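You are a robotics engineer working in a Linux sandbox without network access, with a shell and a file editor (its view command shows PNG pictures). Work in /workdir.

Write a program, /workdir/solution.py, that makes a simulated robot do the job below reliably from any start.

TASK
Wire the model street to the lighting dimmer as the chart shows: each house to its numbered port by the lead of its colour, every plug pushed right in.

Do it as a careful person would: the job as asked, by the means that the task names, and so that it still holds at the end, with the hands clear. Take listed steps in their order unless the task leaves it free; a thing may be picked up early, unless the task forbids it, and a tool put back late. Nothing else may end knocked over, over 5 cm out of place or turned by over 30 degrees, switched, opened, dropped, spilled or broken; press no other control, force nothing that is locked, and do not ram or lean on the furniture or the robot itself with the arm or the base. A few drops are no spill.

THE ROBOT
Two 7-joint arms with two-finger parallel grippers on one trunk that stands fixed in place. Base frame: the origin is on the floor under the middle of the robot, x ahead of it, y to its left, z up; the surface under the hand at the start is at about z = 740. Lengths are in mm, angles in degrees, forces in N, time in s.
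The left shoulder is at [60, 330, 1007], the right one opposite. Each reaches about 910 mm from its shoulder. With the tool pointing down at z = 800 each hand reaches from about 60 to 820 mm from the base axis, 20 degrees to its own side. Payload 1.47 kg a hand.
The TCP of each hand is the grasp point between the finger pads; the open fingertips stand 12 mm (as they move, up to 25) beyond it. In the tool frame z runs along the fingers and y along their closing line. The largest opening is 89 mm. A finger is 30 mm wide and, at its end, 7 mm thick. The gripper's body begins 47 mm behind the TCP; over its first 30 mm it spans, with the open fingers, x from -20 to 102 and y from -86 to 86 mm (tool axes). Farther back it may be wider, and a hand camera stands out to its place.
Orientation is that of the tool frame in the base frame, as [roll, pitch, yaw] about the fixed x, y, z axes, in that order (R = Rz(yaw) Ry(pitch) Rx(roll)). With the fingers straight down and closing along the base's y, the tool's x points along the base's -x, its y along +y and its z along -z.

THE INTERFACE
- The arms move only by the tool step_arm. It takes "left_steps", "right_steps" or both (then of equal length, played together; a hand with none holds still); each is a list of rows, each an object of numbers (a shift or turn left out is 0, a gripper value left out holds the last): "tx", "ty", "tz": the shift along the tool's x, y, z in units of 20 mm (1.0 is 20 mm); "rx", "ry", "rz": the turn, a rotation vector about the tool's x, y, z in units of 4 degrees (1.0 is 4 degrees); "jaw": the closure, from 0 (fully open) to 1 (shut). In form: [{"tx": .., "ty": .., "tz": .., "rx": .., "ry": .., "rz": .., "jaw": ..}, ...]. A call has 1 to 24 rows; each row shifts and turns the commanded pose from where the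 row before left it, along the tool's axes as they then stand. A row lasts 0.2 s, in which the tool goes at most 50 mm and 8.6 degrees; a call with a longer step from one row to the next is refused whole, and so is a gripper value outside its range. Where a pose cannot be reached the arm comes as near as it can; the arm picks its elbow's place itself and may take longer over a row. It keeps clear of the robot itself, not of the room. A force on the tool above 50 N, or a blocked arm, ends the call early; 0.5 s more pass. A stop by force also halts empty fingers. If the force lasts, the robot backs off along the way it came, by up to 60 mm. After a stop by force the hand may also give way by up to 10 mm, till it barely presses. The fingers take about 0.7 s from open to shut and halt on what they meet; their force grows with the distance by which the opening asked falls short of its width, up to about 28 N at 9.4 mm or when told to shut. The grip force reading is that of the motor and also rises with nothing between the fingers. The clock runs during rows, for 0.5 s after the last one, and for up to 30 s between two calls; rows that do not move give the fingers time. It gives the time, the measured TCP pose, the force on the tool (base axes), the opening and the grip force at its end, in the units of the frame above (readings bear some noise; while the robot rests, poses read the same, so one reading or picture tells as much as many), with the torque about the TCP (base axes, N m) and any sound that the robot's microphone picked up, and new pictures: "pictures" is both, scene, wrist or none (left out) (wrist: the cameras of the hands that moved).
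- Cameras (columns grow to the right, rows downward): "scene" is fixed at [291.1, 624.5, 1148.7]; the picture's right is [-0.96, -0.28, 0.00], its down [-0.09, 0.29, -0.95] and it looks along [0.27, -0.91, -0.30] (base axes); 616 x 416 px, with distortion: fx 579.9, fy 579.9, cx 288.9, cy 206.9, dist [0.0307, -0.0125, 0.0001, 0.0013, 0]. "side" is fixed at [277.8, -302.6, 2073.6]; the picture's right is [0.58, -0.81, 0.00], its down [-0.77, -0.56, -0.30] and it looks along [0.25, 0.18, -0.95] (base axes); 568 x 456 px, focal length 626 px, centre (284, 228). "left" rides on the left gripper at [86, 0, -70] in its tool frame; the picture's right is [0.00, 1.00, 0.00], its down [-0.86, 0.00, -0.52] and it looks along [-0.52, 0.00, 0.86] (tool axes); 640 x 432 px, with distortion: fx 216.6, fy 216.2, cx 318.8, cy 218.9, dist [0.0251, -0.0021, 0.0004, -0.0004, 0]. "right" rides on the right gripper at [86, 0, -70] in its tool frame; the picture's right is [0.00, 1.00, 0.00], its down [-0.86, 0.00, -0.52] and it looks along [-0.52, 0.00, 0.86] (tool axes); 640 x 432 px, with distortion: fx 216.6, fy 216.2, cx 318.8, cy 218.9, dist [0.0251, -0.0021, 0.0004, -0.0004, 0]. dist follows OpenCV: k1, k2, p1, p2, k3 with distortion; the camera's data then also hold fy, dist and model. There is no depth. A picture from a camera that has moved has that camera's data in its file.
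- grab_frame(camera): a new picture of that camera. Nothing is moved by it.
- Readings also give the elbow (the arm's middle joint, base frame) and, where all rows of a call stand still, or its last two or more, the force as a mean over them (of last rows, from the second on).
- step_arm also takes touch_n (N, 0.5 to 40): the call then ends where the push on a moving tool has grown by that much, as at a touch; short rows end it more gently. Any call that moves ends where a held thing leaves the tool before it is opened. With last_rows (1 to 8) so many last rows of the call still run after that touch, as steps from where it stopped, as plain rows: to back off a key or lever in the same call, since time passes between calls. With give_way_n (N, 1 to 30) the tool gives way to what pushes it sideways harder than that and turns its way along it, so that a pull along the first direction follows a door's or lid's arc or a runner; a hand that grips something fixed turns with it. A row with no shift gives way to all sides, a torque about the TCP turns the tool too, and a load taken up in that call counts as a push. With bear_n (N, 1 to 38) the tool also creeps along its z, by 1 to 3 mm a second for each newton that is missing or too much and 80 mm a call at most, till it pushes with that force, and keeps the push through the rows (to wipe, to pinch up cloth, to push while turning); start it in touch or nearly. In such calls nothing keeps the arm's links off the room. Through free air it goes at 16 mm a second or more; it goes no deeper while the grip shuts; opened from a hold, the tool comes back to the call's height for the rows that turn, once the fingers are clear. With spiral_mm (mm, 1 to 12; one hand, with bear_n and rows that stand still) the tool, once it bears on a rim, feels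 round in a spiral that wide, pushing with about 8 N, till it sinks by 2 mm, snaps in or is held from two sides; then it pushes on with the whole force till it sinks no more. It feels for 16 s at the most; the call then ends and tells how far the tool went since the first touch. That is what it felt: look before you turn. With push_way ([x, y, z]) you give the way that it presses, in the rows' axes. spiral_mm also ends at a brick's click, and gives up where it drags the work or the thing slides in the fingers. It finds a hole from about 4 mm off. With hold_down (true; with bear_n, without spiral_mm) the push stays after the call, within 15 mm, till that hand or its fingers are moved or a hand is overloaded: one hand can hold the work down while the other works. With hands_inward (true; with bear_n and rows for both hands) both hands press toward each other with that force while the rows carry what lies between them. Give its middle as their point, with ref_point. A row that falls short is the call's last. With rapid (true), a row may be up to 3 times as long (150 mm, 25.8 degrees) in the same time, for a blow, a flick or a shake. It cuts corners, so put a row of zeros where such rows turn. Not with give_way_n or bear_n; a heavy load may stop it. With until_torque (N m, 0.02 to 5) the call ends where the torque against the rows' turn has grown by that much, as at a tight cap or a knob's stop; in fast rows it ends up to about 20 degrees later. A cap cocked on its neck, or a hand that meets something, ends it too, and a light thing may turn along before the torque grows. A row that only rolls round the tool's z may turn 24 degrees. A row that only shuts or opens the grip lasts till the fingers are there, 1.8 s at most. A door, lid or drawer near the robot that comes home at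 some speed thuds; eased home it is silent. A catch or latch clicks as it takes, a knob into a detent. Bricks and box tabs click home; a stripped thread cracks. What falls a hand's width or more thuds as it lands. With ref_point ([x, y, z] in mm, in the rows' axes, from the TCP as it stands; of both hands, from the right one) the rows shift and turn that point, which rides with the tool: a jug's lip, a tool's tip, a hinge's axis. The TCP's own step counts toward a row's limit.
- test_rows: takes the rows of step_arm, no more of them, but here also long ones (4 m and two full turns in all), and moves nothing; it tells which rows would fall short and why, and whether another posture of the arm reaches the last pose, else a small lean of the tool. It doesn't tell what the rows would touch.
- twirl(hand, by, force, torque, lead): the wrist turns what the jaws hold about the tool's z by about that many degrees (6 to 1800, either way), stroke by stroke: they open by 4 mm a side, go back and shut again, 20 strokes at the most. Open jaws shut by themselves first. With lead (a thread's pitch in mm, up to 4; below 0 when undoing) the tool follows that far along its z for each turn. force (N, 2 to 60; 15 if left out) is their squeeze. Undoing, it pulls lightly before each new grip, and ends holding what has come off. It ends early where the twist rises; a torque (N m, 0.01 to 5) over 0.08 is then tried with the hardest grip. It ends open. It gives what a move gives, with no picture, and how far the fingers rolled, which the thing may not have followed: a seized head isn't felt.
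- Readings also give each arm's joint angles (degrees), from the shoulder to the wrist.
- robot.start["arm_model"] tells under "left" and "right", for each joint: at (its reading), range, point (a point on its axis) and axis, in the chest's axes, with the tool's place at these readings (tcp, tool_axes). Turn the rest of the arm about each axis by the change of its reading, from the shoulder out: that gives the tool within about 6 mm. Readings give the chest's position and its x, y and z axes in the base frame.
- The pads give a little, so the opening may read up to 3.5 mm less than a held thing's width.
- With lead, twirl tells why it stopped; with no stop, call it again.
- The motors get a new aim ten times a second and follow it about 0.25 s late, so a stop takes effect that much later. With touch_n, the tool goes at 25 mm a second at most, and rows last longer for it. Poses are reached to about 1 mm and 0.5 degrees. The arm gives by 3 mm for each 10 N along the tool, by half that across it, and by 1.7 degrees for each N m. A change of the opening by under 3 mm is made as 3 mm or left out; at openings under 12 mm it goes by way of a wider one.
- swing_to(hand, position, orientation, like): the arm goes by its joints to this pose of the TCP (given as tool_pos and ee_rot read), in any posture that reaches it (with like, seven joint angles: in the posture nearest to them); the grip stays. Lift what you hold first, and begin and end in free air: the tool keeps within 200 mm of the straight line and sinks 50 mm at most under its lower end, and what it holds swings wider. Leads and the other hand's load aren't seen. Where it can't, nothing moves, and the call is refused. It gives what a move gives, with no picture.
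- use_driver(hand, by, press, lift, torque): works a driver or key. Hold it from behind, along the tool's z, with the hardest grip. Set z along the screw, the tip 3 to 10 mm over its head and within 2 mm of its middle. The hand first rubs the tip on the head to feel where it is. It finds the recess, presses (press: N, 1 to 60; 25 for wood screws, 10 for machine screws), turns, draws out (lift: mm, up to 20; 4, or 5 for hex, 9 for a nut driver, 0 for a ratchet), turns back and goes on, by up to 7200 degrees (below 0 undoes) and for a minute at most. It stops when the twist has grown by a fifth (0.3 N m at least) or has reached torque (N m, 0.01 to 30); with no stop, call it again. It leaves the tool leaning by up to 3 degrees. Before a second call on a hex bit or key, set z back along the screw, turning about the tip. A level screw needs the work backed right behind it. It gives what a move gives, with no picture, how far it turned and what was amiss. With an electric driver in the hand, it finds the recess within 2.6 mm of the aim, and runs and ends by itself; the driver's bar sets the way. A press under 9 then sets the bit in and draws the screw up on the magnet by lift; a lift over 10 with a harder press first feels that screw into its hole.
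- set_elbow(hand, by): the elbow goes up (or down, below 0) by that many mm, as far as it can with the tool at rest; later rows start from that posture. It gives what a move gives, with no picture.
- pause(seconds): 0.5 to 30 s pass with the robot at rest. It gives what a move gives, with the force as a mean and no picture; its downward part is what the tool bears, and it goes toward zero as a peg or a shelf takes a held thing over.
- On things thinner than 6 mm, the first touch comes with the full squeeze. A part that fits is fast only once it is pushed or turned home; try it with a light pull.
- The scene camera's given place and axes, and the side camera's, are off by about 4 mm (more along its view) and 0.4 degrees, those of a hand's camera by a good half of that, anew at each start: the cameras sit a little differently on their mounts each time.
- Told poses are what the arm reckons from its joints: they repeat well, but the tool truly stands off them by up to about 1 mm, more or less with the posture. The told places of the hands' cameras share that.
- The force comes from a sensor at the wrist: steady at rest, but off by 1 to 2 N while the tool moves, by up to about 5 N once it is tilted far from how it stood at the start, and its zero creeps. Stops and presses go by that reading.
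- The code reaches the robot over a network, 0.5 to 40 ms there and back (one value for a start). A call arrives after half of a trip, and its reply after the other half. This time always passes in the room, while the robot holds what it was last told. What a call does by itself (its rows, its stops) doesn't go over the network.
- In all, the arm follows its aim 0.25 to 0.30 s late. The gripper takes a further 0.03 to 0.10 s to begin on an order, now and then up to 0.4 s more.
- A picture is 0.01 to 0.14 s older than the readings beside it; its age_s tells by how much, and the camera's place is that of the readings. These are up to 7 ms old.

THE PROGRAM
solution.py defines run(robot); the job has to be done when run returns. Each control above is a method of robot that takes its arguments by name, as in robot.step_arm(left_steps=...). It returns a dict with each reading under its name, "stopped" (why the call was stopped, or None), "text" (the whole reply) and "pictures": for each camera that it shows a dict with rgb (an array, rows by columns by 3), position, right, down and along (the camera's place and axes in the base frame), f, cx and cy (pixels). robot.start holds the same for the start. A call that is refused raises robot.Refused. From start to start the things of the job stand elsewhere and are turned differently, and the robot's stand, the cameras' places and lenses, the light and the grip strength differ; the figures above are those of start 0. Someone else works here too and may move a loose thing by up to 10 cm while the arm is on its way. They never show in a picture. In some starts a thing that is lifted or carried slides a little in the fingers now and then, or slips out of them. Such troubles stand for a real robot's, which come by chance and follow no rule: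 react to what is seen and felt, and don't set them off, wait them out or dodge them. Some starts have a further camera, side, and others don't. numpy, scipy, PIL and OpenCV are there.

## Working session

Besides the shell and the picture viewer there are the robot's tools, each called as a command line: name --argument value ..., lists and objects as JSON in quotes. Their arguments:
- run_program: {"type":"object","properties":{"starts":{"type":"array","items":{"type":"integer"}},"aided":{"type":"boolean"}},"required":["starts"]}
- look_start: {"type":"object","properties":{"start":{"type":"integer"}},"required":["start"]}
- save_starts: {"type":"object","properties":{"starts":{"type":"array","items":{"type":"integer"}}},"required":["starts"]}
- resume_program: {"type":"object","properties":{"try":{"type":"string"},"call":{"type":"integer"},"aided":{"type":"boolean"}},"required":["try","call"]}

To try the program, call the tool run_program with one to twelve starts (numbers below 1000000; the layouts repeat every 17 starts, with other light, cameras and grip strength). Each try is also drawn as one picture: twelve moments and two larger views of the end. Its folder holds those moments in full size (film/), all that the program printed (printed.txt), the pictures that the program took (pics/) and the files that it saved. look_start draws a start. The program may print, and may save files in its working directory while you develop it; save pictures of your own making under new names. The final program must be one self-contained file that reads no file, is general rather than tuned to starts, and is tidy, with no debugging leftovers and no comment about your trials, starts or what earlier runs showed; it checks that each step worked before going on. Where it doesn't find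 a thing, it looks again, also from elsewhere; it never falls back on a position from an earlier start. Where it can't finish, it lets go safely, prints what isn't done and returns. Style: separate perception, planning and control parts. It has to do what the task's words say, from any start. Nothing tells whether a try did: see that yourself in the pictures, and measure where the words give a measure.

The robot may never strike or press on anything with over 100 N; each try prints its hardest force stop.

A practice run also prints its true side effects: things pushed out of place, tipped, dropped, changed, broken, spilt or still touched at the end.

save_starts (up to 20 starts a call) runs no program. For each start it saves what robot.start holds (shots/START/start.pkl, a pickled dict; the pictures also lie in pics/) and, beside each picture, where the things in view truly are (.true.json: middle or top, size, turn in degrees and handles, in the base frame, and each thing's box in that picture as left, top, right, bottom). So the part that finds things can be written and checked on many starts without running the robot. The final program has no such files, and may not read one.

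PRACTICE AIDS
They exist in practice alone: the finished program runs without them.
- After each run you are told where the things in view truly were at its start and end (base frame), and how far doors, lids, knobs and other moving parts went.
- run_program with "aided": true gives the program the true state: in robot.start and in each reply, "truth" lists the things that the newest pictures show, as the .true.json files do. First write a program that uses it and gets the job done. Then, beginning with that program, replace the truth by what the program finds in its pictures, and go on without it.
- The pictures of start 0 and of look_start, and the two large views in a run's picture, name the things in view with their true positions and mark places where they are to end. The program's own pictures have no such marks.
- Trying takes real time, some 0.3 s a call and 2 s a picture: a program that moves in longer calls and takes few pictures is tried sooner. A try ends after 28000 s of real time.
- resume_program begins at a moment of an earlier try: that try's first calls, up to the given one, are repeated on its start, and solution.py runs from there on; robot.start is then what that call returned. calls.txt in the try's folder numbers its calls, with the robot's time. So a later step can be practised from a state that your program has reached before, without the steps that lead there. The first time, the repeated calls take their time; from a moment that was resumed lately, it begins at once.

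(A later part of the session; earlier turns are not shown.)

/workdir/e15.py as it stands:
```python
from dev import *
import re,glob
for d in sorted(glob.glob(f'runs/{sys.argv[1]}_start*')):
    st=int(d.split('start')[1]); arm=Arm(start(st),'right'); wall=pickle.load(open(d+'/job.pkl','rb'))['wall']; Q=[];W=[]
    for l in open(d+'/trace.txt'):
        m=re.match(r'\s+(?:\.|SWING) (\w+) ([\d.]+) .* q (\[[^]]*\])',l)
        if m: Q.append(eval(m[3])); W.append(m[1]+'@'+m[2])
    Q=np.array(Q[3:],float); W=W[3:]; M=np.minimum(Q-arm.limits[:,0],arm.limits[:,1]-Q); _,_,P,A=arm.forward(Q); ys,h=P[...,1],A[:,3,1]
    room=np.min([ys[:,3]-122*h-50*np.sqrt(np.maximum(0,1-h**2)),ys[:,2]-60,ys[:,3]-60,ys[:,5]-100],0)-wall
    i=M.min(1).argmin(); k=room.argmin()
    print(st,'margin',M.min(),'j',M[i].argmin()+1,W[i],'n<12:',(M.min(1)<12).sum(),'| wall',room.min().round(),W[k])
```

run_program --starts '[68,71,73,75,76,80,81,82,83,86,95,96]'

```text
start 68: the program ran to its end; ended at 612 s after 270 calls; force stops 0; side effects: none; picture: runs/027_start68/film.png
truly, at the start (base frame, mm): red lead middle [512.0, 50.0, 742.0]; red jack plug middle [488.0, -76.0, 746.0], turned 159.0 degrees; red jack plug middle [446.0, -60.0, 746.0], turned 159.0 degrees; yellow lead middle [581.0, -378.0, 743.0]; yellow jack plug middle [605.0, -250.0, 746.0], turned -21.0 degrees; yellow jack plug middle [649.0, -267.0, 746.0], turned -21.0 degrees; green lead middle [608.0, -46.0, 742.0]; green jack plug middle [635.0, -172.0, 746.0], turned -178.0 degrees; green jack plug middle [590.0, -174.0, 746.0], turned -178.0 degrees; blue lead middle [546.0, -273.0, 742.0]; blue jack plug middle [482.0, -161.0, 746.0], turned 20.0 degrees; blue jack plug middle [525.0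, -146.0, 746.0], turned 20.0 degrees; flat card box left front ear middle [467.0, 248.0, 741.0], turned to -0.0 degrees (shut 90.0, open 0.0); flat card box inner wall middle [573.0, 194.0, 741.0], turned to 0.0 degrees (shut 90.0, open 0.0); flat card box wall top middle [573.0, 221.0, 741.0], turned to -0.0 degrees (shut 90.0, open 0.0); flat card box front wall middle [573.0, 249.0, 741.0], turned to -0.0 degrees (shut 90.0, open 0.0)
truly, at the end (base frame, mm): red lead middle [566.0, -84.0, 754.0]; red jack plug middle [657.0, 66.0, 774.0], turned -90.0 degrees; red jack plug middle [657.0, -246.0, 774.0], turned -90.0 degrees; yellow lead middle [645.0, -121.0, 751.0]; yellow jack plug middle [657.0, -196.0, 774.0], turned -90.0 degrees; yellow jack plug middle [657.0, 6.0, 774.0], turned -90.0 degrees; green lead middle [556.0, -202.0, 754.0]; green jack plug middle [657.0, -54.0, 774.0], turned -90.0 degrees; green jack plug middle [657.0, -346.0, 774.0], turned -90.0 degrees; blue lead middle [557.0, -207.0, 755.0]; blue jack plug middle [657.0, -296.0, 774.0], turned -90.0 degrees; blue jack plug middle [657.0, -114.0, 774.0], turned -90.0 degrees; wiring chart middle [904.0, -116.0, 873.0], turned -80.0 degrees
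truly, parts that move: flat card box left front ear turns from 90 (shut) to 0 (open) degrees: -0 at the start, -0 to -0 on the way, -0 at the end; flat card box inner wall turns from 90 (shut) to 0 (open) degrees: 0 at the start, 0 to 0 on the way, 0 at the end; flat card box wall top turns from 90 (shut) to 0 (open) degrees: -0 at the start, -0 to -0 on the way, -0 at the end; flat card box front wall turns from 90 (shut) to 0 (open) degrees: -0 at the start, -0 to -0 on the way, -0 at the end; flat card box right front ear turns from 90 (shut) to 0 (open) degrees: -0 at the start, -0 to -0 on the way, -0 at the end

start 71: the program ran to its end; ended at 587 s after 276 calls; force stops 0; side effects: none; picture: runs/027_start71/film.png
truly, at the start (base frame, mm): red lead middle [518.0, 20.0, 743.0]; red jack plug middle [494.0, -110.0, 746.0], turned 168.0 degrees; red jack plug middle [457.0, -89.0, 746.0], turned 160.0 degrees; yellow lead middle [600.0, -419.0, 742.0]; yellow jack plug middle [602.0, -307.0, 746.0], turned 13.0 degrees; yellow jack plug middle [646.0, -297.0, 746.0], turned 13.0 degrees; green lead middle [559.0, -19.0, 742.0]; green jack plug middle [593.0, -142.0, 746.0], turned -179.0 degrees; green jack plug middle [548.0, -149.0, 746.0], turned -178.0 degrees; blue lead middle [482.0, -382.0, 742.0]; blue jack plug middle [433.0, -262.0, 746.0], turned 12.0 degrees; blue jack plug middle [478.0, -253.0, 746.0], turned 12.0 degrees; flat card box inner wall middle [573.0, 194.0, 741.0], turned to 0.0 degrees (shut 90.0, open 0.0); flat card box wall top middle [573.0, 221.0, 741.0], turned to -0.0 degrees (shut 90.0, open 0.0); flat card box left front ear middle [467.0, 248.0, 741.0], turned to -0.0 degrees (shut 90.0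, open 0.0); flat card box front wall middle [573.0, 249.0, 741.0], turned to -0.0 degrees (shut 90.0, open 0.0)
truly, at the end (base frame, mm): red lead middle [587.0, -75.0, 758.0]; red jack plug middle [657.0, -246.0, 774.0], turned -90.0 degrees; red jack plug middle [657.0, 66.0, 774.0], turned -90.0 degrees; yellow lead middle [609.0, -82.0, 762.0]; yellow jack plug middle [657.0, -196.0, 774.0], turned -90.0 degrees; yellow jack plug middle [657.0, 6.0, 774.0], turned -90.0 degrees; green lead middle [556.0, -200.0, 753.0]; green jack plug middle [657.0, -54.0, 774.0], turned -90.0 degrees; green jack plug middle [657.0, -346.0, 774.0], turned -90.0 degrees; blue lead middle [557.0, -207.0, 758.0]; blue jack plug middle [657.0, -114.0, 774.0], turned -90.0 degrees; blue jack plug middle [657.0, -296.0, 774.0], turned -90.0 degrees; wiring chart middle [919.0, -254.0, 873.0], turned -101.0 degrees
truly, parts that move: flat card box inner wall turns from 90 (shut) to 0 (open) degrees: 0 at the start, 0 to 0 on the way, 0 at the end; flat card box wall top turns from 90 (shut) to 0 (open) degrees: -0 at the start, -0 to -0 on the way, -0 at the end; flat card box left front ear turns from 90 (shut) to 0 (open) degrees: -0 at the start, -0 to -0 on the way, -0 at the end; flat card box front wall turns from 90 (shut) to 0 (open) degrees: -0 at the start, -0 to -0 on the way, -0 at the end; flat card box right front ear turns from 90 (shut) to 0 (open) degrees: -0 at the start, -0 to -0 on the way, -0 at the end

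start 73: the program ran to its end; ended at 672 s after 279 calls; force stops 0; side effects: none; picture: runs/027_start73/film.png
truly, at the start (base frame, mm): red lead middle [454.0, 34.0, 742.0]; red jack plug middle [500.0, -87.0, 746.0], turned -169.0 degrees; red jack plug middle [455.0, -95.0, 746.0], turned -169.0 degrees; yellow lead middle [517.0, -396.0, 742.0]; yellow jack plug middle [482.0, -271.0, 746.0], turned 6.0 degrees; yellow jack plug middle [527.0, -267.0, 746.0], turned 6.0 degrees; green lead middle [620.0, -7.0, 742.0]; green jack plug middle [628.0, -139.0, 746.0], turned 161.0 degrees; green jack plug middle [585.0, -125.0, 746.0], turned 161.0 degrees; blue lead middle [528.0, -304.0, 743.0]; blue jack plug middle [479.0, -184.0, 746.0], turned 10.0 degrees; blue jack plug middle [525.0, -175.0, 746.0], turned 11.0 degrees; flat card box left front ear middle [467.0, 248.0, 741.0], turned to -0.0 degrees (shut 90.0, open 0.0); flat card box inner wall middle [573.0, 194.0, 741.0], turned to 0.0 degrees (shut 90.0, open 0.0); flat card box wall top middle [573.0, 221.0, 741.0], turned to -0.0 degrees (shut 90.0, open 0.0); flat card box front wall middle [573.0, 249.0, 741.0], turned to -0.0 degrees (shut 90.0, open 0.0)
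truly, at the end (base frame, mm): red lead middle [593.0, -67.0, 754.0]; red jack plug middle [657.0, -246.0, 774.0], turned -90.0 degrees; red jack plug middle [657.0, 66.0, 774.0], turned -90.0 degrees; yellow lead middle [577.0, -140.0, 753.0]; yellow jack plug middle [657.0, 6.0, 774.0], turned -90.0 degrees; yellow jack plug middle [657.0, -196.0, 774.0], turned -90.0 degrees; green lead middle [565.0, -195.0, 753.0]; green jack plug middle [657.0, -54.0, 774.0], turned -90.0 degrees; green jack plug middle [657.0, -346.0, 774.0], turned -90.0 degrees; blue lead middle [562.0, -224.0, 753.0]; blue jack plug middle [657.0, -114.0, 774.0], turned -90.0 degrees; blue jack plug middle [657.0, -296.0, 774.0], turned -90.0 degrees; wiring chart middle [877.0, -126.0, 873.0], turned -90.0 degrees
truly, parts that move: flat card box left front ear turns from 90 (shut) to 0 (open) degrees: -0 at the start, -0 to -0 on the way, -0 at the end; flat card box inner wall turns from 90 (shut) to 0 (open) degrees: 0 at the start, 0 to 0 on the way, 0 at the end; flat card box wall top turns from 90 (shut) to 0 (open) degrees: -0 at the start, -0 to -0 on the way, -0 at the end; flat card box front wall turns from 90 (shut) to 0 (open) degrees: -0 at the start, -0 to -0 on the way, -0 at the end; flat card box right front ear turns from 90 (shut) to 0 (open) degrees: -0 at the start, -0 to -0 on the way, -0 at the end

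start 75: the program ran to its end; ended at 644 s after 278 calls; force stops 0; side effects: none; picture: runs/027_start75/film.png
truly, at the start (base frame, mm): red lead middle [540.0, 80.0, 743.0]; red jack plug middle [514.0, -47.0, 746.0], turned 158.0 degrees; red jack plug middle [471.0, -27.0, 746.0], turned 160.0 degrees; yellow lead middle [562.0, -421.0, 743.0]; yellow jack plug middle [549.0, -294.0, 746.0], turned -26.0 degrees; yellow jack plug middle [589.0, -313.0, 746.0], turned -26.0 degrees; green lead middle [502.0, 53.0, 743.0]; green jack plug middle [602.0, -31.0, 746.0], turned -141.0 degrees; green jack plug middle [566.0, -58.0, 746.0], turned -143.0 degrees; blue lead middle [601.0, -339.0, 742.0]; blue jack plug middle [582.0, -211.0, 746.0], turned -2.0 degrees; blue jack plug middle [628.0, -212.0, 746.0], turned -2.0 degrees; flat card box left front ear middle [467.0, 248.0, 741.0], turned to -0.0 degrees (shut 90.0, open 0.0); flat card box inner wall middle [573.0, 194.0, 741.0], turned to 0.0 degrees (shut 90.0, open 0.0); flat card box wall top middle [573.0, 221.0, 741.0], turned to -0.0 degrees (shut 90.0, open 0.0); flat card box front wall middle [573.0, 249.0, 741.0], turned to -0.0 degrees (shut 90.0, open 0.0)
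truly, at the end (base frame, mm): red lead middle [611.0, -69.0, 753.0]; red jack plug middle [657.0, -246.0, 774.0], turned -90.0 degrees; red jack plug middle [657.0, 66.0, 774.0], turned -90.0 degrees; yellow lead middle [569.0, -115.0, 753.0]; yellow jack plug middle [657.0, 6.0, 774.0], turned -90.0 degrees; yellow jack plug middle [657.0, -196.0, 774.0], turned -90.0 degrees; green lead middle [556.0, -193.0, 755.0]; green jack plug middle [657.0, -54.0, 774.0], turned -90.0 degrees; green jack plug middle [657.0, -346.0, 774.0], turned -90.0 degrees; blue lead middle [559.0, -252.0, 752.0]; blue jack plug middle [657.0, -114.0, 774.0], turned -89.0 degrees; blue jack plug middle [657.0, -296.0, 774.0], turned -90.0 degrees; wiring chart middle [917.0, -225.0, 873.0], turned -101.0 degrees
truly, parts that move: flat card box left front ear turns from 90 (shut) to 0 (open) degrees: -0 at the start, -0 to -0 on the way, -0 at the end; flat card box inner wall turns from 90 (shut) to 0 (open) degrees: 0 at the start, 0 to 0 on the way, 0 at the end; flat card box wall top turns from 90 (shut) to 0 (open) degrees: -0 at the start, -0 to -0 on the way, -0 at the end; flat card box front wall turns from 90 (shut) to 0 (open) degrees: -0 at the start, -0 to -0 on the way, -0 at the end; flat card box right front ear turns from 90 (shut) to 0 (open) degrees: -0 at the start, -0 to -0 on the way, -0 at the end

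start 76: the program ran to its end; ended at 543 s after 249 calls; force stops 0; side effects: none; picture: runs/027_start76/film.png
truly, at the start (base frame, mm): red lead middle [490.0, 20.0, 742.0]; red jack plug middle [497.0, -108.0, 746.0], turned 173.0 degrees; red jack plug middle [452.0, -103.0, 746.0], turned 173.0 degrees; yellow lead middle [567.0, -427.0, 742.0]; yellow jack plug middle [554.0, -303.0, 746.0], turned -15.0 degrees; yellow jack plug middle [597.0, -315.0, 746.0], turned -15.0 degrees; green lead middle [571.0, 85.0, 742.0]; green jack plug middle [606.0, -33.0, 746.0], turned -166.0 degrees; green jack plug middle [562.0, -44.0, 746.0], turned -166.0 degrees; blue lead middle [450.0, -341.0, 742.0]; blue jack plug middle [440.0, -212.0, 746.0], turned -6.0 degrees; blue jack plug middle [485.0, -217.0, 746.0], turned -6.0 degrees; flat card box left front ear middle [467.0, 248.0, 741.0], turned to -0.0 degrees (shut 90.0, open 0.0); flat card box inner wall middle [573.0, 194.0, 741.0], turned to 0.0 degrees (shut 90.0, open 0.0); flat card box wall top middle [573.0, 221.0, 741.0], turned to 0.0 degrees (shut 90.0, open 0.0); flat card box front wall middle [573.0, 249.0, 741.0], turned to -0.0 degrees (shut 90.0, open 0.0)
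truly, at the end (base frame, mm): red lead middle [589.0, -90.0, 762.0]; red jack plug middle [657.0, -246.0, 774.0], turned -90.0 degrees; red jack plug middle [657.0, 66.0, 774.0], turned -90.0 degrees; yellow lead middle [566.0, -121.0, 752.0]; yellow jack plug middle [657.0, 6.0, 774.0], turned -90.0 degrees; yellow jack plug middle [657.0, -196.0, 774.0], turned -90.0 degrees; green lead middle [556.0, -193.0, 753.0]; green jack plug middle [657.0, -54.0, 774.0], turned -90.0 degrees; green jack plug middle [657.0, -346.0, 774.0], turned -90.0 degrees; blue lead middle [557.0, -204.0, 758.0]; blue jack plug middle [657.0, -114.0, 774.0], turned -90.0 degrees; blue jack plug middle [657.0, -296.0, 774.0], turned -90.0 degrees; wiring chart middle [877.0, -181.0, 873.0], turned -98.0 degrees
truly, parts that move: flat card box left front ear turns from 90 (shut) to 0 (open) degrees: -0 at the start, -0 to -0 on the way, -0 at the end; flat card box inner wall turns from 90 (shut) to 0 (open) degrees: 0 at the start, 0 to 0 on the way, 0 at the end; flat card box wall top turns from 90 (shut) to 0 (open) degrees: 0 at the start, 0 to 0 on the way, 0 at the end; flat card box front wall turns from 90 (shut) to 0 (open) degrees: -0 at the start, -0 to -0 on the way, -0 at the end; flat card box right front ear turns from 90 (shut) to 0 (open) degrees: -0 at the start, -0 to -0 on the way, -0 at the end

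start 80: the program ran to its end; ended at 651 s after 298 calls; force stops 0; side effects: none; picture: runs/027_start80/film.png
truly, at the start (base frame, mm): red lead middle [499.0, 41.0, 742.0]; red jack plug middle [518.0, -87.0, 746.0], turned 178.0 degrees; red jack plug middle [472.0, -85.0, 746.0], turned 178.0 degrees; yellow lead middle [598.0, -396.0, 743.0]; yellow jack plug middle [578.0, -268.0, 746.0], turned -1.0 degrees; yellow jack plug middle [624.0, -269.0, 746.0], turned -2.0 degrees; green lead middle [590.0, -41.0, 742.0]; green jack plug middle [609.0, -169.0, 746.0], turned 178.0 degrees; green jack plug middle [563.0, -168.0, 746.0], turned 178.0 degrees; blue lead middle [534.0, -286.0, 742.0]; blue jack plug middle [467.0, -175.0, 746.0], turned 21.0 degrees; blue jack plug middle [509.0, -159.0, 746.0], turned 21.0 degrees; flat card box inner wall middle [573.0, 194.0, 741.0], turned to 0.0 degrees (shut 90.0, open 0.0); flat card box left front ear middle [467.0, 248.0, 741.0], turned to -0.0 degrees (shut 90.0, open 0.0); flat card box wall top middle [573.0, 221.0, 741.0], turned to -0.0 degrees (shut 90.0, open 0.0); flat card box front wall middle [573.0, 249.0, 741.0], turned to -0.0 degrees (shut 90.0, open 0.0)
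truly, at the end (base frame, mm): red lead middle [568.0, -88.0, 752.0]; red jack plug middle [657.0, 66.0, 774.0], turned -90.0 degrees; red jack plug middle [657.0, -246.0, 774.0], turned -90.0 degrees; yellow lead middle [648.0, -118.0, 753.0]; yellow jack plug middle [657.0, -196.0, 774.0], turned -90.0 degrees; yellow jack plug middle [657.0, 6.0, 774.0], turned -90.0 degrees; green lead middle [555.0, -201.0, 755.0]; green jack plug middle [657.0, -54.0, 774.0], turned -90.0 degrees; green jack plug middle [657.0, -346.0, 774.0], turned -90.0 degrees; blue lead middle [574.0, -234.0, 752.0]; blue jack plug middle [657.0, -114.0, 774.0], turned -90.0 degrees; blue jack plug middle [657.0, -296.0, 774.0], turned -90.0 degrees; wiring chart middle [875.0, -89.0, 873.0], turned -85.0 degrees
truly, parts that move: flat card box inner wall turns from 90 (shut) to 0 (open) degrees: 0 at the start, 0 to 0 on the way, 0 at the end; flat card box left front ear turns from 90 (shut) to 0 (open) degrees: -0 at the start, -0 to -0 on the way, -0 at the end; flat card box wall top turns from 90 (shut) to 0 (open) degrees: -0 at the start, -0 to -0 on the way, -0 at the end; flat card box front wall turns from 90 (shut) to 0 (open) degrees: -0 at the start, -0 to -0 on the way, -0 at the end; flat card box right front ear turns from 90 (shut) to 0 (open) degrees: -0 at the start, -0 to -0 on the way, -0 at the end

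start 81: the program ran to its end; ended at 482 s after 231 calls; force stops 0; side effects: none; picture: runs/027_start81/film.png
truly, at the start (base frame, mm): red lead middle [467.0, 107.0, 742.0]; red jack plug middle [505.0, -17.0, 746.0], turned -173.0 degrees; red jack plug middle [459.0, -22.0, 746.0], turned -173.0 degrees; yellow lead middle [622.0, -296.0, 742.0]; yellow jack plug middle [617.0, -167.0, 746.0], turned -7.0 degrees; yellow jack plug middle [661.0, -173.0, 746.0], turned -7.0 degrees; green lead middle [597.0, 56.0, 742.0]; green jack plug middle [622.0, -74.0, 746.0], turned 169.0 degrees; green jack plug middle [578.0, -66.0, 746.0], turned 169.0 degrees; blue lead middle [397.0, -361.0, 728.0]; blue jack plug middle [432.0, -238.0, 746.0], turned -32.0 degrees; blue jack plug middle [473.0, -263.0, 746.0], turned -32.0 degrees; flat card box inner wall middle [573.0, 194.0, 741.0], turned to 0.0 degrees (shut 90.0, open 0.0); flat card box left front ear middle [467.0, 248.0, 741.0], turned to -0.0 degrees (shut 90.0, open 0.0); flat card box wall top middle [573.0, 221.0, 741.0], turned to -0.0 degrees (shut 90.0, open 0.0); flat card box front wall middle [573.0, 249.0, 741.0], turned to -0.0 degrees (shut 90.0, open 0.0)
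truly, at the end (base frame, mm): red lead middle [561.0, -90.0, 754.0]; red jack plug middle [657.0, 66.0, 774.0], turned -90.0 degrees; red jack plug middle [657.0, -246.0, 774.0], turned -90.0 degrees; yellow lead middle [635.0, -120.0, 760.0]; yellow jack plug middle [657.0, -196.0, 774.0], turned -90.0 degrees; yellow jack plug middle [657.0, 6.0, 774.0], turned -90.0 degrees; green lead middle [556.0, -201.0, 752.0]; green jack plug middle [657.0, -54.0, 774.0], turned -90.0 degrees; green jack plug middle [657.0, -346.0, 774.0], turned -90.0 degrees; blue lead middle [554.0, -209.0, 757.0]; blue jack plug middle [657.0, -114.0, 774.0], turned -90.0 degrees; blue jack plug middle [657.0, -296.0, 774.0], turned -90.0 degrees; wiring chart middle [939.0, -96.0, 873.0], turned -101.0 degrees
truly, parts that move: flat card box inner wall turns from 90 (shut) to 0 (open) degrees: 0 at the start, 0 to 0 on the way, 0 at the end; flat card box left front ear turns from 90 (shut) to 0 (open) degrees: -0 at the start, -0 to -0 on the way, 0 at the end; flat card box wall top turns from 90 (shut) to 0 (open) degrees: -0 at the start, -0 to -0 on the way, 0 at the end; flat card box front wall turns from 90 (shut) to 0 (open) degrees: -0 at the start, -0 to -0 on the way, -0 at the end; flat card box right front ear turns from 90 (shut) to 0 (open) degrees: -0 at the start, -0 to -0 on the way, 0 at the end

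start 82: the program ran to its end; ended at 594 s after 274 calls; force stops 0; side effects: none; picture: runs/027_start82/film.png
truly, at the start (base frame, mm): red lead middle [475.0, 100.0, 742.0]; red jack plug middle [490.0, -22.0, 746.0], turned 179.0 degrees; red jack plug middle [444.0, -21.0, 746.0], turned 179.0 degrees; yellow lead middle [562.0, -409.0, 742.0]; yellow jack plug middle [597.0, -285.0, 746.0], turned -26.0 degrees; yellow jack plug middle [638.0, -305.0, 746.0], turned -26.0 degrees; green lead middle [623.0, 77.0, 742.0]; green jack plug middle [640.0, -51.0, 746.0], turned 178.0 degrees; green jack plug middle [595.0, -49.0, 746.0], turned 177.0 degrees; blue lead middle [533.0, -274.0, 742.0]; blue jack plug middle [486.0, -165.0, 746.0], turned 31.0 degrees; blue jack plug middle [525.0, -142.0, 746.0], turned 31.0 degrees; flat card box left front ear middle [467.0, 248.0, 741.0], turned to -0.0 degrees (shut 90.0, open 0.0); flat card box inner wall middle [573.0, 194.0, 741.0], turned to -0.0 degrees (shut 90.0, open 0.0); flat card box wall top middle [573.0, 221.0, 741.0], turned to -0.0 degrees (shut 90.0, open 0.0)
truly, at the end (base frame, mm): red lead middle [561.0, -90.0, 753.0]; red jack plug middle [657.0, 66.0, 774.0], turned -90.0 degrees; red jack plug middle [657.0, -246.0, 774.0], turned -90.0 degrees; yellow lead middle [606.0, -113.0, 762.0]; yellow jack plug middle [657.0, 6.0, 774.0], turned -90.0 degrees; yellow jack plug middle [657.0, -196.0, 774.0], turned -90.0 degrees; green lead middle [558.0, -202.0, 753.0]; green jack plug middle [657.0, -54.0, 774.0], turned -90.0 degrees; green jack plug middle [657.0, -346.0, 774.0], turned -90.0 degrees; blue lead middle [553.0, -218.0, 756.0]; blue jack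 plug middle [657.0, -296.0, 774.0], turned -90.0 degrees; blue jack plug middle [657.0, -114.0, 774.0], turned -90.0 degrees; wiring chart middle [908.0, -198.0, 873.0], turned -92.0 degrees
truly, parts that move: flat card box left front ear turns from 90 (shut) to 0 (open) degrees: -0 at the start, -0 to -0 on the way, 0 at the end; flat card box inner wall turns from 90 (shut) to 0 (open) degrees: -0 at the start, -0 to -0 on the way, 0 at the end; flat card box wall top turns from 90 (shut) to 0 (open) degrees: -0 at the start, -0 to -0 on the way, 0 at the end; flat card box front wall turns from 90 (shut) to 0 (open) degrees: 0 at the start, 0 to 0 on the way, -0 at the end; flat card box right front ear turns from 90 (shut) to 0 (open) degrees: -0 at the start, -0 to -0 on the way, 0 at the end

start 83: the program ran to its end; ended at 707 s after 330 calls; force stops 0; side effects: none; picture: runs/027_start83/film.png
truly, at the start (base frame, mm): red lead middle [517.0, -95.0, 742.0]; red jack plug middle [482.0, -220.0, 746.0], turned 154.0 degrees; red jack plug middle [441.0, -200.0, 746.0], turned 154.0 degrees; yellow lead middle [575.0, -487.0, 742.0]; yellow jack plug middle [529.0, -366.0, 746.0], turned 11.0 degrees; yellow jack plug middle [573.0, -358.0, 746.0], turned 11.0 degrees; green lead middle [623.0, -67.0, 742.0]; green jack plug middle [638.0, -195.0, 746.0], turned 176.0 degrees; green jack plug middle [592.0, -192.0, 746.0], turned 176.0 degrees; blue lead middle [467.0, -501.0, 742.0]; blue jack plug middle [439.0, -375.0, 746.0], turned 2.0 degrees; blue jack plug middle [485.0, -373.0, 746.0], turned 2.0 degrees; flat card box left front ear middle [467.0, 148.0, 741.0], turned to -0.0 degrees (shut 90.0, open 0.0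); flat card box inner wall middle [573.0, 94.0, 741.0], turned to 0.0 degrees (shut 90.0, open 0.0); flat card box wall top middle [573.0, 121.0, 741.0], turned to -0.0 degrees (shut 90.0, open 0.0); flat card box front wall middle [573.0, 149.0, 741.0], turned to -0.0 degrees (shut 90.0, open 0.0)
truly, at the end (base frame, mm): red lead middle [575.0, -185.0, 769.0]; red jack plug middle [657.0, -346.0, 774.0], turned -91.0 degrees; red jack plug middle [657.0, -34.0, 774.0], turned -90.0 degrees; yellow lead middle [549.0, -196.0, 763.0]; yellow jack plug middle [657.0, -94.0, 774.0], turned -90.0 degrees; yellow jack plug middle [657.0, -296.0, 774.0], turned -90.0 degrees; green lead middle [569.0, -274.0, 756.0]; green jack plug middle [657.0, -154.0, 774.0], turned -90.0 degrees; green jack plug middle [657.0, -446.0, 774.0], turned -90.0 degrees; blue lead middle [538.0, -306.0, 753.0]; blue jack plug middle [657.0, -214.0, 774.0], turned -90.0 degrees; blue jack plug middle [657.0, -396.0, 774.0], turned -90.0 degrees; wiring chart middle [960.0, -340.0, 873.0], turned -87.0 degrees
truly, parts that move: flat card box left front ear turns from 90 (shut) to 0 (open) degrees: -0 at the start, -0 to -0 on the way, -0 at the end; flat card box inner wall turns from 90 (shut) to 0 (open) degrees: 0 at the start, 0 to 0 on the way, 0 at the end; flat card box wall top turns from 90 (shut) to 0 (open) degrees: -0 at the start, -0 to -0 on the way, -0 at the end; flat card box front wall turns from 90 (shut) to 0 (open) degrees: -0 at the start, -0 to -0 on the way, -0 at the end; flat card box right front ear turns from 90 (shut) to 0 (open) degrees: -0 at the start, -0 to -0 on the way, -0 at the end
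Trying again: the arm found no way.

start 86: the program ran to its end; ended at 532 s after 258 calls; force stops 0; side effects: none; picture: runs/027_start86/film.png
truly, at the start (base frame, mm): red lead middle [409.0, 61.0, 742.0]; red jack plug middle [443.0, -64.0, 746.0], turned -175.0 degrees; red jack plug middle [398.0, -68.0, 746.0], turned -175.0 degrees; yellow lead middle [594.0, -299.0, 743.0]; yellow jack plug middle [564.0, -192.0, 746.0], turned 35.0 degrees; yellow jack plug middle [600.0, -167.0, 746.0], turned 34.0 degrees; green lead middle [569.0, 43.0, 742.0]; green jack plug middle [553.0, -89.0, 746.0], turned 151.0 degrees; green jack plug middle [514.0, -67.0, 746.0], turned 151.0 degrees; blue lead middle [476.0, -364.0, 742.0]; blue jack plug middle [424.0, -246.0, 746.0], turned 13.0 degrees; blue jack plug middle [468.0, -235.0, 746.0], turned 13.0 degrees; flat card box inner wall middle [523.0, 194.0, 741.0], turned to 0.0 degrees (shut 90.0, open 0.0); flat card box wall top middle [523.0, 221.0, 741.0], turned to -0.0 degrees (shut 90.0, open 0.0); flat card box front wall middle [523.0, 249.0, 741.0], turned to -0.0 degrees (shut 90.0, open 0.0); flat card box left front ear middle [417.0, 248.0, 741.0], turned to -0.0 degrees (shut 90.0, open 0.0)
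truly, at the end (base frame, mm): red lead middle [511.0, -88.0, 755.0]; red jack plug middle [607.0, 66.0, 774.0], turned -90.0 degrees; red jack plug middle [607.0, -246.0, 774.0], turned -90.0 degrees; yellow lead middle [585.0, -97.0, 757.0]; yellow jack plug middle [607.0, -196.0, 774.0], turned -90.0 degrees; yellow jack plug middle [607.0, 6.0, 774.0], turned -90.0 degrees; green lead middle [513.0, -192.0, 752.0]; green jack plug middle [607.0, -54.0, 774.0], turned -90.0 degrees; green jack plug middle [607.0, -346.0, 774.0], turned -90.0 degrees; blue lead middle [551.0, -226.0, 765.0]; blue jack plug middle [607.0, -114.0, 774.0], turned -90.0 degrees; blue jack plug middle [607.0, -296.0, 774.0], turned -90.0 degrees; wiring chart middle [860.0, -168.0, 873.0], turned -96.0 degrees
truly, parts that move: flat card box inner wall turns from 90 (shut) to 0 (open) degrees: 0 at the start, 0 to 0 on the way, 0 at the end; flat card box wall top turns from 90 (shut) to 0 (open) degrees: -0 at the start, -0 to -0 on the way, -0 at the end; flat card box front wall turns from 90 (shut) to 0 (open) degrees: -0 at the start, -0 to -0 on the way, -0 at the end; flat card box left front ear turns from 90 (shut) to 0 (open) degrees: -0 at the start, -0 to -0 on the way, -0 at the end; flat card box right front ear turns from 90 (shut) to 0 (open) degrees: -0 at the start, -0 to -0 on the way, -0 at the end

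start 95: the program ran to its end; ended at 703 s after 327 calls; force stops 1, the hardest at 50 N; side effects: none; picture: runs/027_start95/film.png
truly, at the start (base frame, mm): red lead middle [433.0, 42.0, 742.0]; red jack plug middle [409.0, -84.0, 746.0], turned 159.0 degrees; red jack plug middle [366.0, -68.0, 746.0], turned 159.0 degrees; yellow lead middle [513.0, -287.0, 743.0]; yellow jack plug middle [509.0, -157.0, 746.0], turned -14.0 degrees; yellow jack plug middle [555.0, -166.0, 746.0], turned -6.0 degrees; green lead middle [529.0, 48.0, 742.0]; green jack plug middle [536.0, -83.0, 746.0], turned 163.0 degrees; green jack plug middle [493.0, -70.0, 746.0], turned 163.0 degrees; blue lead middle [505.0, -355.0, 743.0]; blue jack plug middle [470.0, -233.0, 746.0], turned 6.0 degrees; blue jack plug middle [515.0, -225.0, 746.0], turned -2.0 degrees; flat card box inner wall middle [473.0, 194.0, 741.0], turned to 0.0 degrees (shut 90.0, open 0.0); flat card box wall top middle [473.0, 221.0, 741.0], turned to -0.0 degrees (shut 90.0, open 0.0); flat card box left front ear middle [367.0, 248.0, 741.0], turned to -0.0 degrees (shut 90.0, open 0.0); flat card box front wall middle [473.0, 249.0, 741.0], turned to -0.0 degrees (shut 90.0, open 0.0)
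truly, at the end (base frame, mm): red lead middle [463.0, -92.0, 756.0]; red jack plug middle [557.0, 66.0, 774.0], turned -90.0 degrees; red jack plug middle [557.0, -246.0, 774.0], turned -90.0 degrees; yellow lead middle [532.0, -148.0, 770.0]; yellow jack plug middle [557.0, 6.0, 774.0], turned -90.0 degrees; yellow jack plug middle [557.0, -196.0, 774.0], turned 89.0 degrees; green lead middle [455.0, -200.0, 753.0]; green jack plug middle [557.0, -54.0, 774.0], turned -90.0 degrees; green jack plug middle [557.0, -346.0, 774.0], turned -90.0 degrees; blue lead middle [490.0, -199.0, 757.0]; blue jack plug middle [557.0, -114.0, 774.0], turned -90.0 degrees; blue jack plug middle [557.0, -296.0, 774.0], turned -90.0 degrees; wiring chart middle [757.0, -73.0, 873.0], turned -89.0 degrees
truly, parts that move: flat card box inner wall turns from 90 (shut) to 0 (open) degrees: 0 at the start, 0 to 0 on the way, 0 at the end; flat card box wall top turns from 90 (shut) to 0 (open) degrees: -0 at the start, -0 to -0 on the way, 0 at the end; flat card box left front ear turns from 90 (shut) to 0 (open) degrees: -0 at the start, -0 to -0 on the way, 0 at the end; flat card box front wall turns from 90 (shut) to 0 (open) degrees: -0 at the start, -0 to -0 on the way, -0 at the end; flat card box right front ear turns from 90 (shut) to 0 (open) degrees: -0 at the start, -0 to -0 on the way, 0 at the end

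start 96: the program ran to its end; ended at 512 s after 260 calls; force stops 0; side effects: none; picture: runs/027_start96/film.png
truly, at the start (base frame, mm): red lead middle [340.0, 62.0, 742.0]; red jack plug middle [366.0, -65.0, 746.0], turned -178.0 degrees; red jack plug middle [321.0, -66.0, 746.0], turned -178.0 degrees; yellow lead middle [492.0, -350.0, 742.0]; yellow jack plug middle [494.0, -221.0, 746.0], turned -11.0 degrees; yellow jack plug middle [538.0, -229.0, 746.0], turned -11.0 degrees; green lead middle [464.0, 0.0, 742.0]; green jack plug middle [465.0, -129.0, 746.0], turned 170.0 degrees; green jack plug middle [420.0, -122.0, 746.0], turned 170.0 degrees; blue lead middle [351.0, -298.0, 742.0]; blue jack plug middle [338.0, -170.0, 746.0], turned -5.0 degrees; blue jack plug middle [383.0, -174.0, 746.0], turned -5.0 degrees; flat card box inner wall middle [473.0, 194.0, 741.0], turned to 0.0 degrees (shut 90.0, open 0.0); flat card box wall top middle [473.0, 221.0, 741.0], turned to -0.0 degrees (shut 90.0, open 0.0); flat card box front wall middle [473.0, 249.0, 741.0], turned to -0.0 degrees (shut 90.0, open 0.0); flat card box left front ear middle [367.0, 248.0, 741.0], turned to -0.0 degrees (shut 90.0, open 0.0)
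truly, at the end (base frame, mm): red lead middle [460.0, -90.0, 755.0]; red jack plug middle [557.0, 66.0, 774.0], turned -90.0 degrees; red jack plug middle [557.0, -246.0, 774.0], turned -90.0 degrees; yellow lead middle [524.0, -76.0, 750.0]; yellow jack plug middle [557.0, -196.0, 774.0], turned -90.0 degrees; yellow jack plug middle [557.0, 6.0, 774.0], turned -90.0 degrees; green lead middle [487.0, -200.0, 757.0]; green jack plug middle [557.0, -346.0, 774.0], turned -90.0 degrees; green jack plug middle [557.0, -54.0, 774.0], turned -90.0 degrees; blue lead middle [490.0, -239.0, 765.0]; blue jack plug middle [557.0, -296.0, 774.0], turned -90.0 degrees; blue jack plug middle [557.0, -114.0, 774.0], turned -90.0 degrees; wiring chart middle [831.0, -126.0, 873.0], turned -89.0 degrees
truly, parts that move: flat card box inner wall turns from 90 (shut) to 0 (open) degrees: 0 at the start, 0 to 0 on the way, 0 at the end; flat card box wall top turns from 90 (shut) to 0 (open) degrees: -0 at the start, -0 to -0 on the way, -0 at the end; flat card box front wall turns from 90 (shut) to 0 (open) degrees: -0 at the start, -0 to -0 on the way, -0 at the end; flat card box left front ear turns from 90 (shut) to 0 (open) degrees: -0 at the start, -0 to -0 on the way, -0 at the end; flat card box right front ear turns from 90 (shut) to 0 (open) degrees: -0 at the start, -0 to -0 on the way, -0 at the end
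```

```bash
cd /workdir; cp -r src src_v027; python3 sm.py 027; python3 e15.py 027
```

```text
027_start68 611.5 ^ | y l-20 t291 spiral left:step >6 ^ | g l20 >-54 ^ | g spiral >-346 ^ | y:L12hi 24,18 ^ | y >-196 ^ | r >65 ^ | r >-246 ^ | b:L12 -12,42 ^ | b >-296 ^ | b:L4 e-22 54,24 ^ | b:L4 e-40 -12,-6 ^ | b >-114 
   gaps -0.9 -0.1 0.8 0.4 0.3 -0.1(q0.67) 1.4 1.1 (1)
027_start71 587.0 ^ | y:L26 left:slide -36,48 ^ | y >-197 ^ | y:L4 -48,0 ^ | y t328 >5 ^ | g:L4 24,0 ^ | g:L12hi 24,0 ^ | g >-55 ^ | g >-347 ^ | b >-297 ^ | b t258 >-115 ^ | r >-247 ^ | r >64 
   gaps -0.1 0.3 1.4 1.0 0.2 -0.8 1.2 0.4 (1)
027_start73 671.7 ^ | g l15 >-55 ^ | g >-347 ^ | r >-247 ^ | r spiral >65 ^ | y:L7 e-24 0,-36 ^ | y >-197 ^ | y t295 >5 ^ | b:L4 e-16 -48,0 ^ | b:L12 66,24 ^ | b:L7 e-13 -18,-6 ^ | b >-297 ^ 24,0 ^ | b spiral >-115 
   gaps 0.8 0.9 2.2 1.2 0.1 -0.4 0.7 0.6 (1)
027_start75 644.2 ^ | b l-15 spiral >-297 ^ | b spiral >-114 ^ | g spiral >-54 ^ | g >-347 ^ | r >66 ^ | r >-247 ^ | y:L4 -108,-30 ^ | y >-196 ^ | y:L12hi e-22 touch:slide -36,-42 touch:go_up ^ 24,-54 ^ | y:L7 -90,0 ^ | y t298 spiral >6 
   gaps -0.3 -0.0 2.2 0.9 1.6 0.9(q0.79) 2.7 2.3 (1)
027_start76 542.6 ^ | g >-55 ^ | g spiral >-346 ^ | y:L12 e28 0,18 ^ | y spiral >-196 ^ | y e-23 t299 >5 ^ | b >-296 ^ | b t276 >-114 ^ | r >65 ^ | r:L7 -24,12 ^ | r spiral >-246 
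   gaps -0.5 -0.2 0.9 0.1 0.8 0.4 0.8 0.8 (1)
027_start80 651.2 ^ | y t271 spiral >6 ^ | g >-54 ^ | g >-346 ^ | y:L12 24,18 ^ | y >-196 ^ | r >65 ^ | r >-246 ^ | b:L4 66,18 ^ | b:L12hi e-13 -18,-18 ^ | b:L7 -6,-30 ^ | b >-296 ^ | b:L12hi e-11 24,0 ^ | b t260 >-114 
   gaps -0.5 -0.0(q0.74) 0.7 0.1 0.4 -0.1(q0.66) 1.5 1.3 (1)
027_start81 482.3 ^ | g l15 spiral >-54 ^ | y:L26 -42,66 ^ | y t274 >6 ^ | g >-346 ^ | y >-196 ^ | r >66 ^ | r >-246 ^ | b >-296 ^ | b t302 >-114 
   gaps -1.4 -0.2(q0.72) -0.6 -0.7 1.1 0.7(q0.62) 2.0 1.8 (1)
027_start82 593.8 ^ | g l20 spiral >-55 ^ | g:L4 -12,-6 ^ | y l-20 >-196 ^ | y t356 >5 ^ | g >-347 ^ | r >65 ^ | r >-247 ^ | b:L4 -36,-30 ^ | b:L4 touch:slide -66,-66 ^ | b:L26 touch:slide -54,72 ^ | b >-297 ^ | b e-19 t268 >-114 
   gaps -0.7 0.2 0.8 0.1 0.3 -0.1 1.4 1.3 (1)
027_start83 706.8 !the arm found no way. ^ | g l20 spiral >-155 ^ | g >-446 ^ | y:L12 24,6 ^ | y >-297 ^ | y t274 >-95 ^ | b >-397 ^ | b >-215 ^ | r >-35 ^ | r:L12hi e-21 touch:slide -48,132 ^ | r:L12hi e-11 48,12 ^ | r:L12hi 42,18 ^ | r:L12hi e-12 -36,-24 ^ | r:L12hi 42,18 ^ | r:L12hi e-12 24,-6 ^ | r:L12hi e-12 -42,-24 ^ | r:L12hi 36,12 ^ ^ | r:L26 18,6 ^ | r >-347 
   gaps -0.2 0.1 1.0 0.9 -0.0 -1.1 0.4 0.5 (1)
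027_start86 532.0 ^ | y:L12 l-25 -36,30 ^ | y t234 >6 ^ | y >-196 ^ | g:L4 18,-12 ^ | g >-54 ^ | g >-346 ^ | r spiral >66 ^ | r >-246 ^ | b t256 spiral >-114 ^ | b e-18 spiral >-296 
   gaps 0.5 -0.1(q0.74) 1.8 1.2 -0.0 -0.1 0.6 0.6 (1)
027_start95 702.8 ^ | g l20 spiral >-54 ^ | g:L12 -12,-6 ^ | y:L26 FORCE:slide -42,72 ^ | y:L26 left:slide -42,84 ^ | b spiral >-298 ^ | y t284 >6 ^ | y:L26 -132,42 ^ -12,6 ^ | g spiral >-348 ^ ^ | y:L26 18,-18 ^ | y t281 >-197 ^ 24,0 ^ | b t305 >-115 ^ | r spiral >66 ^ | r spiral >-247 
   gaps -0.4 -0.0 1.3 1.1 0.6(q0.59) 0.9(q0.65) 2.3 2.0 (1)
027_start96 511.6 ^ | y l-20 t281 spiral left:step NOSNAP >6 SH:True ^ | y t219 spiral >-196 ^ | g >-54 ^ | g:L7 e-39 -6,12 ^ | g >-345 ^ | b t274 >-114 ^ | b spiral >-295 ^ | r >66 ^ | r spiral >-246 
   gaps -1.4 -1.3(q0.71) 0.1 -0.3 -0.3 -0.8 0.5 0.3 (1)
68 margin 8.0 j 7 travel@611.5 n<12: 4 | wall 17.0 travel@335.9
71 margin 10.0 j 7 go_up@432.1 n<12: 3 | wall 31.0 travel@341.9
73 margin 8.0 j 7 travel@671.7 n<12: 5 | wall 25.0 slide@283.1
75 margin 10.0 j 7 go_up@97.5 n<12: 5 | wall 23.0 go_up@390.3
76 margin 12.0 j 7 travel@32.2 n<12: 0 | wall 21.0 travel@542.6
80 margin 11.0 j 7 travel@33.0 n<12: 2 | wall 15.0 travel@651.2
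81 margin 11.0 j 7 travel@32.5 n<12: 3 | wall 32.0 step@212.1
82 margin 11.0 j 7 travel@32.5 n<12: 12 | wall 25.0 go_above@462.6
83 margin 4.0 j 7 go_up@369.7 n<12: 14 | wall 24.0 travel@603.5
86 margin 14.0 j 7 go_up@527.1 n<12: 0 | wall 21.0 step@305.0
95 margin 12.0 j 7 go_above@297.1 n<12: 0 | wall 27.0 go_above@299.0
96 margin 11.0 j 7 travel@215.8 n<12: 1 | wall 28.0 go_above@459.7
```

```bash
cd /workdir && grep -B14 -A8 "passed its limit" runs/027_start95/trace.txt | sed 's/ q \[[^]]*\]//' | cut -c1-190; echo ------; grep -B6 -A6 "found no way" runs/027_start83/trace.txt | cut -c1-190
```

```text
   . handle 114.1 [478.3, -77.3, 769.7, -107.3, 0.2, -0.1] F [0, 0, 0] g 0.0 op 24.0  
   . go_up 119.9 [478.5, -77.4, 900.6, -107.3, 0.1, -0.1] F [0, 0, 0] g 0.1 op 24.0  
   . travel 123.7 [440.5, -140.4, 949.8, 0.1, -0.1, -0.1] F [0, 0, 0] g 0.1 op 24.0  
   pic 9 survey
# choose_plug [yellow[552.7, -167.7, 746.0] h83 q0.90, G[541.6, -168.3, 772.3, -6.9, 12.0, 0.0] o33 w26 touch loose e0 c10.6]
   . go_above 128.9 [590.7, -174.5, 944.7, -6.9, -0.0, 0.2] F [0, 0, 0] g 0.1 op 24.0  
   . go_above 130.1 [590.2, -174.8, 928.6, -6.9, -0.0, 0.2] F [0, 0, 0] g 0.0 op 24.0  
# go_above 0.43
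   pic 10 look_closely
# approach [yellow[554.1, -167.9, 746.0] h84 q0.99, G[539.1, -168.4, 771.5, -5.7, 12.0, 0.0] o33 w26 touch loose e0 c10.9, [to->[0, 0, 0], 0, 0]]
   . grip 133.7 [535.9, -169.2, 786.8, -5.7, 12.0, -0.3] F [0, 0, 0] g 0.0 op 32.6  
   . grip 136.6 [540.6, -168.0, 770.3, -5.6, 12.1, -0.3] F [0, 0, 2] g 0.2 op 32.6 TOUCH 
   . grip 138.2 [540.6, -167.6, 771.7, -5.6, 12.2, -0.3] F [0, 0, 3] g 28.0 op 25.6  
# grip True
   . slide 139.7 [540.7, -168.2, 773.3, -5.7, 12.1, -0.3] F [0, -1, 2] g 22.5 op 0.0  the force on the tool passed its limit at 50 N (the reading 
# slide None [G[539.1, -168.4, 771.5, -5.7, 12.0, 0.0] o33 w26 touch loose e0 c10.9, [-42, 72, 0]]
   . handle 140.9 [540.6, -168.0, 772.9, -5.7, 12.2, -0.3] F [0, 1, 2] g 0.0 op 32.6  
   . go_up 146.7 [503.9, -166.6, 900.2, -5.7, 12.2, -0.3] F [0, 0, 0] g 0.0 op 32.6  
   . travel 148.1 [440.7, -140.9, 949.9, 0.2, -0.0, -0.1] F [0, -1, 0] g 0.0 op 32.6  
   pic 11 survey
# choose_plug [yellow[555.1, -183.4, 746.0] h84 q0.94, G[540.1, -183.7, 771.5, -6.2, 12.0, 0.0] o33 w26 touch loose e0 c11.5]
   . go_above 153.6 [589.1, -189.9, 945.0, -6.5, 0.1, 0.3] F [0, 0, 0] g 0.1 op 32.6  
   . go_above 154.7 [588.6, -188.9, 926.7, -6.4, -0.0, -0.4] F [0, 0, 0] g 0.0 op 32.6  
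------
   . travel 3.2 [325.1, -448.0, 1011.1, -0.1, 0.1, 0.1] F [0, 0, 0] g 0.0 op 88.8 q [-58, -43, 26, 142, 18, 78, 138]  
>> Trying again: the arm found no way.
   . travel 4.6 [325.0, -448.0, 1011.1, -0.1, 0.1, 0.1] F [0, 0, 0] g 0.0 op 88.8 q [-58, -43, 26, 142, 18, 78, 138]  
   . travel 7.8 [490.1, -60.3, 959.5, -0.0, 11.7, -0.3] F [-1, 0, 0] g 0.0 op 88.8 q [-67, -56, 80, 116, 56, 72, 176]  
   pic 0 find_sockets
   SWING travel 14.3 [489.4, -59.6, 909.7, -0.1, 28.3, 0.1] F [0, -1, 1] g 0.1 op 88.8 q [36, 0, -1, 135, -38, 26, -113]  
   pic 1 find_sockets
   . travel 21.6 [616.3, -113.7, 944.6, 0.0, 27.8, -0.1] F [0, 0, 1] g 0.0 op 88.8 q [27, 11, -4, 117, -22, 28, -140]  
```

```bash
cd /workdir && grep -h "passed its limit" runs/027_start95/calls.txt runs/027_start95/trace.txt | cut -c150-500; grep -h "L26\| w26 " runs/02[2-7]*/trace.txt | grep -c "# approach"; for f in runs/02[2-7]*/trace.txt; do grep -A7 "# approach.* w26 " $f | awk -v f=$f '/# approach/{match($0,/\[[a-z]+\[[^]]*\] h[-0-9]+/); p=substr($0,RSTART,RLENGTH); match($0,/G\[[^]]*\]/); g=substr($0,RSTART,RLENGTH)} /\. slide/{match($0,/op [0-9.]+/); o=substr($0,RSTART,RLENGTH); match($0,/F \[[^]]*\]/); print substr(f,6,12),p,g,substr($0,RSTART,RLENGTH),o, ($0 ~ /left the tool/ ? "LEFT" : ""), ($0 ~ /TOUCH/ ? "TOUCH":""), ($0 ~ /limit/ ? "FORCE":"")}'; done
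```

```text
 its limit at 50 N (the reading 
19
022_start44/ [yellow[556.2, -166.7, 746.0] h84 G[541.1, -167.1, 771.5, -6.2, 12.0, 0.0] F [0, 0, 0] op 25.6   
023_start54/ [yellow[644.0, -297.5, 746.0] h103 G[633.7, -301.9, 772.3, 12.9, 12.0, 0.0] F [0, 0, 1] op 25.5   
023_start64/ [yellow[661.8, -175.2, 746.0] h82 G[643.6, -177.3, 770.9, 0.3, 12.0, 0.0] F [0, 0, 0] op 26.1   
025_start61/ [yellow[554.6, -166.7, 746.0] h82 G[539.5, -166.7, 771.5, -7.7, 12.0, 0.0] F [0, 0, 0] op 0.0 LEFT  
025_start61/ [yellow[560.2, -217.4, 746.0] h85 G[542.2, -217.8, 770.9, -5.0, 12.0, 0.0] F [0, 0, 1] op 25.8   
025_start74/ [green[601.2, -86.1, 746.0] h-113 G[585.4, -77.4, 770.9, -22.6, 12.0, 0.0] F [0, 0, 0] op 25.7   
025_start78/ [yellow[554.4, -166.7, 746.0] h83 G[539.3, -167.0, 771.5, -6.6, 12.0, 0.0] F [0, 0, 0] op 25.7   
026_start3/t [yellow[645.4, -296.8, 746.0] h102 G[635.1, -301.1, 772.3, 12.1, 12.0, 0.0] F [0, 0, 0] op 25.7   
027_start71/ [yellow[645.3, -298.5, 746.0] h103 G[635.0, -302.9, 772.3, 12.7, 12.0, 0.0] F [0, 0, 1] op 0.0 LEFT  
027_start81/ [yellow[660.3, -173.5, 746.0] h83 G[642.4, -173.3, 770.9, -7.1, 12.0, 0.0] F [0, 0, 0] op 25.6   
027_start82/ [blue[520.3, -221.0, 746.0] h87 G[514.2, -222.6, 774.1, -3.4, 0.0, 0.0] F [0, 0, 0] op 0.0  TOUCH 
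027_start83/ [red[581.0, -187.1, 746.0] h-78 G[574.7, -186.4, 774.1, 12.2, 0.0, 0.0] F [-2, -1, 5] op 26.0   
027_start95/ [yellow[554.1, -167.9, 746.0] h84 G[539.1, -168.4, 771.5, -5.7, 12.0, 0.0] F [0, -1, 2] op 0.0   FORCE
027_start95/ [yellow[556.0, -183.5, 746.0] h86 G[541.0, -184.6, 771.5, -3.6, 12.0, 0.0] F [0, 0, 1] op 0.0 LEFT  
027_start95/ [yellow[560.4, -220.3, 746.0] h84 G[542.5, -220.5, 770.9, -5.5, 12.0, 0.0] F [1, 1, 0] op 25.6   
027_start95/ [yellow[430.7, -185.6, 746.0] h84 G[436.5, -188.1, 774.1, 174.4, 0.0, 0.0] F [-1, 1, 4] op 25.9   
```

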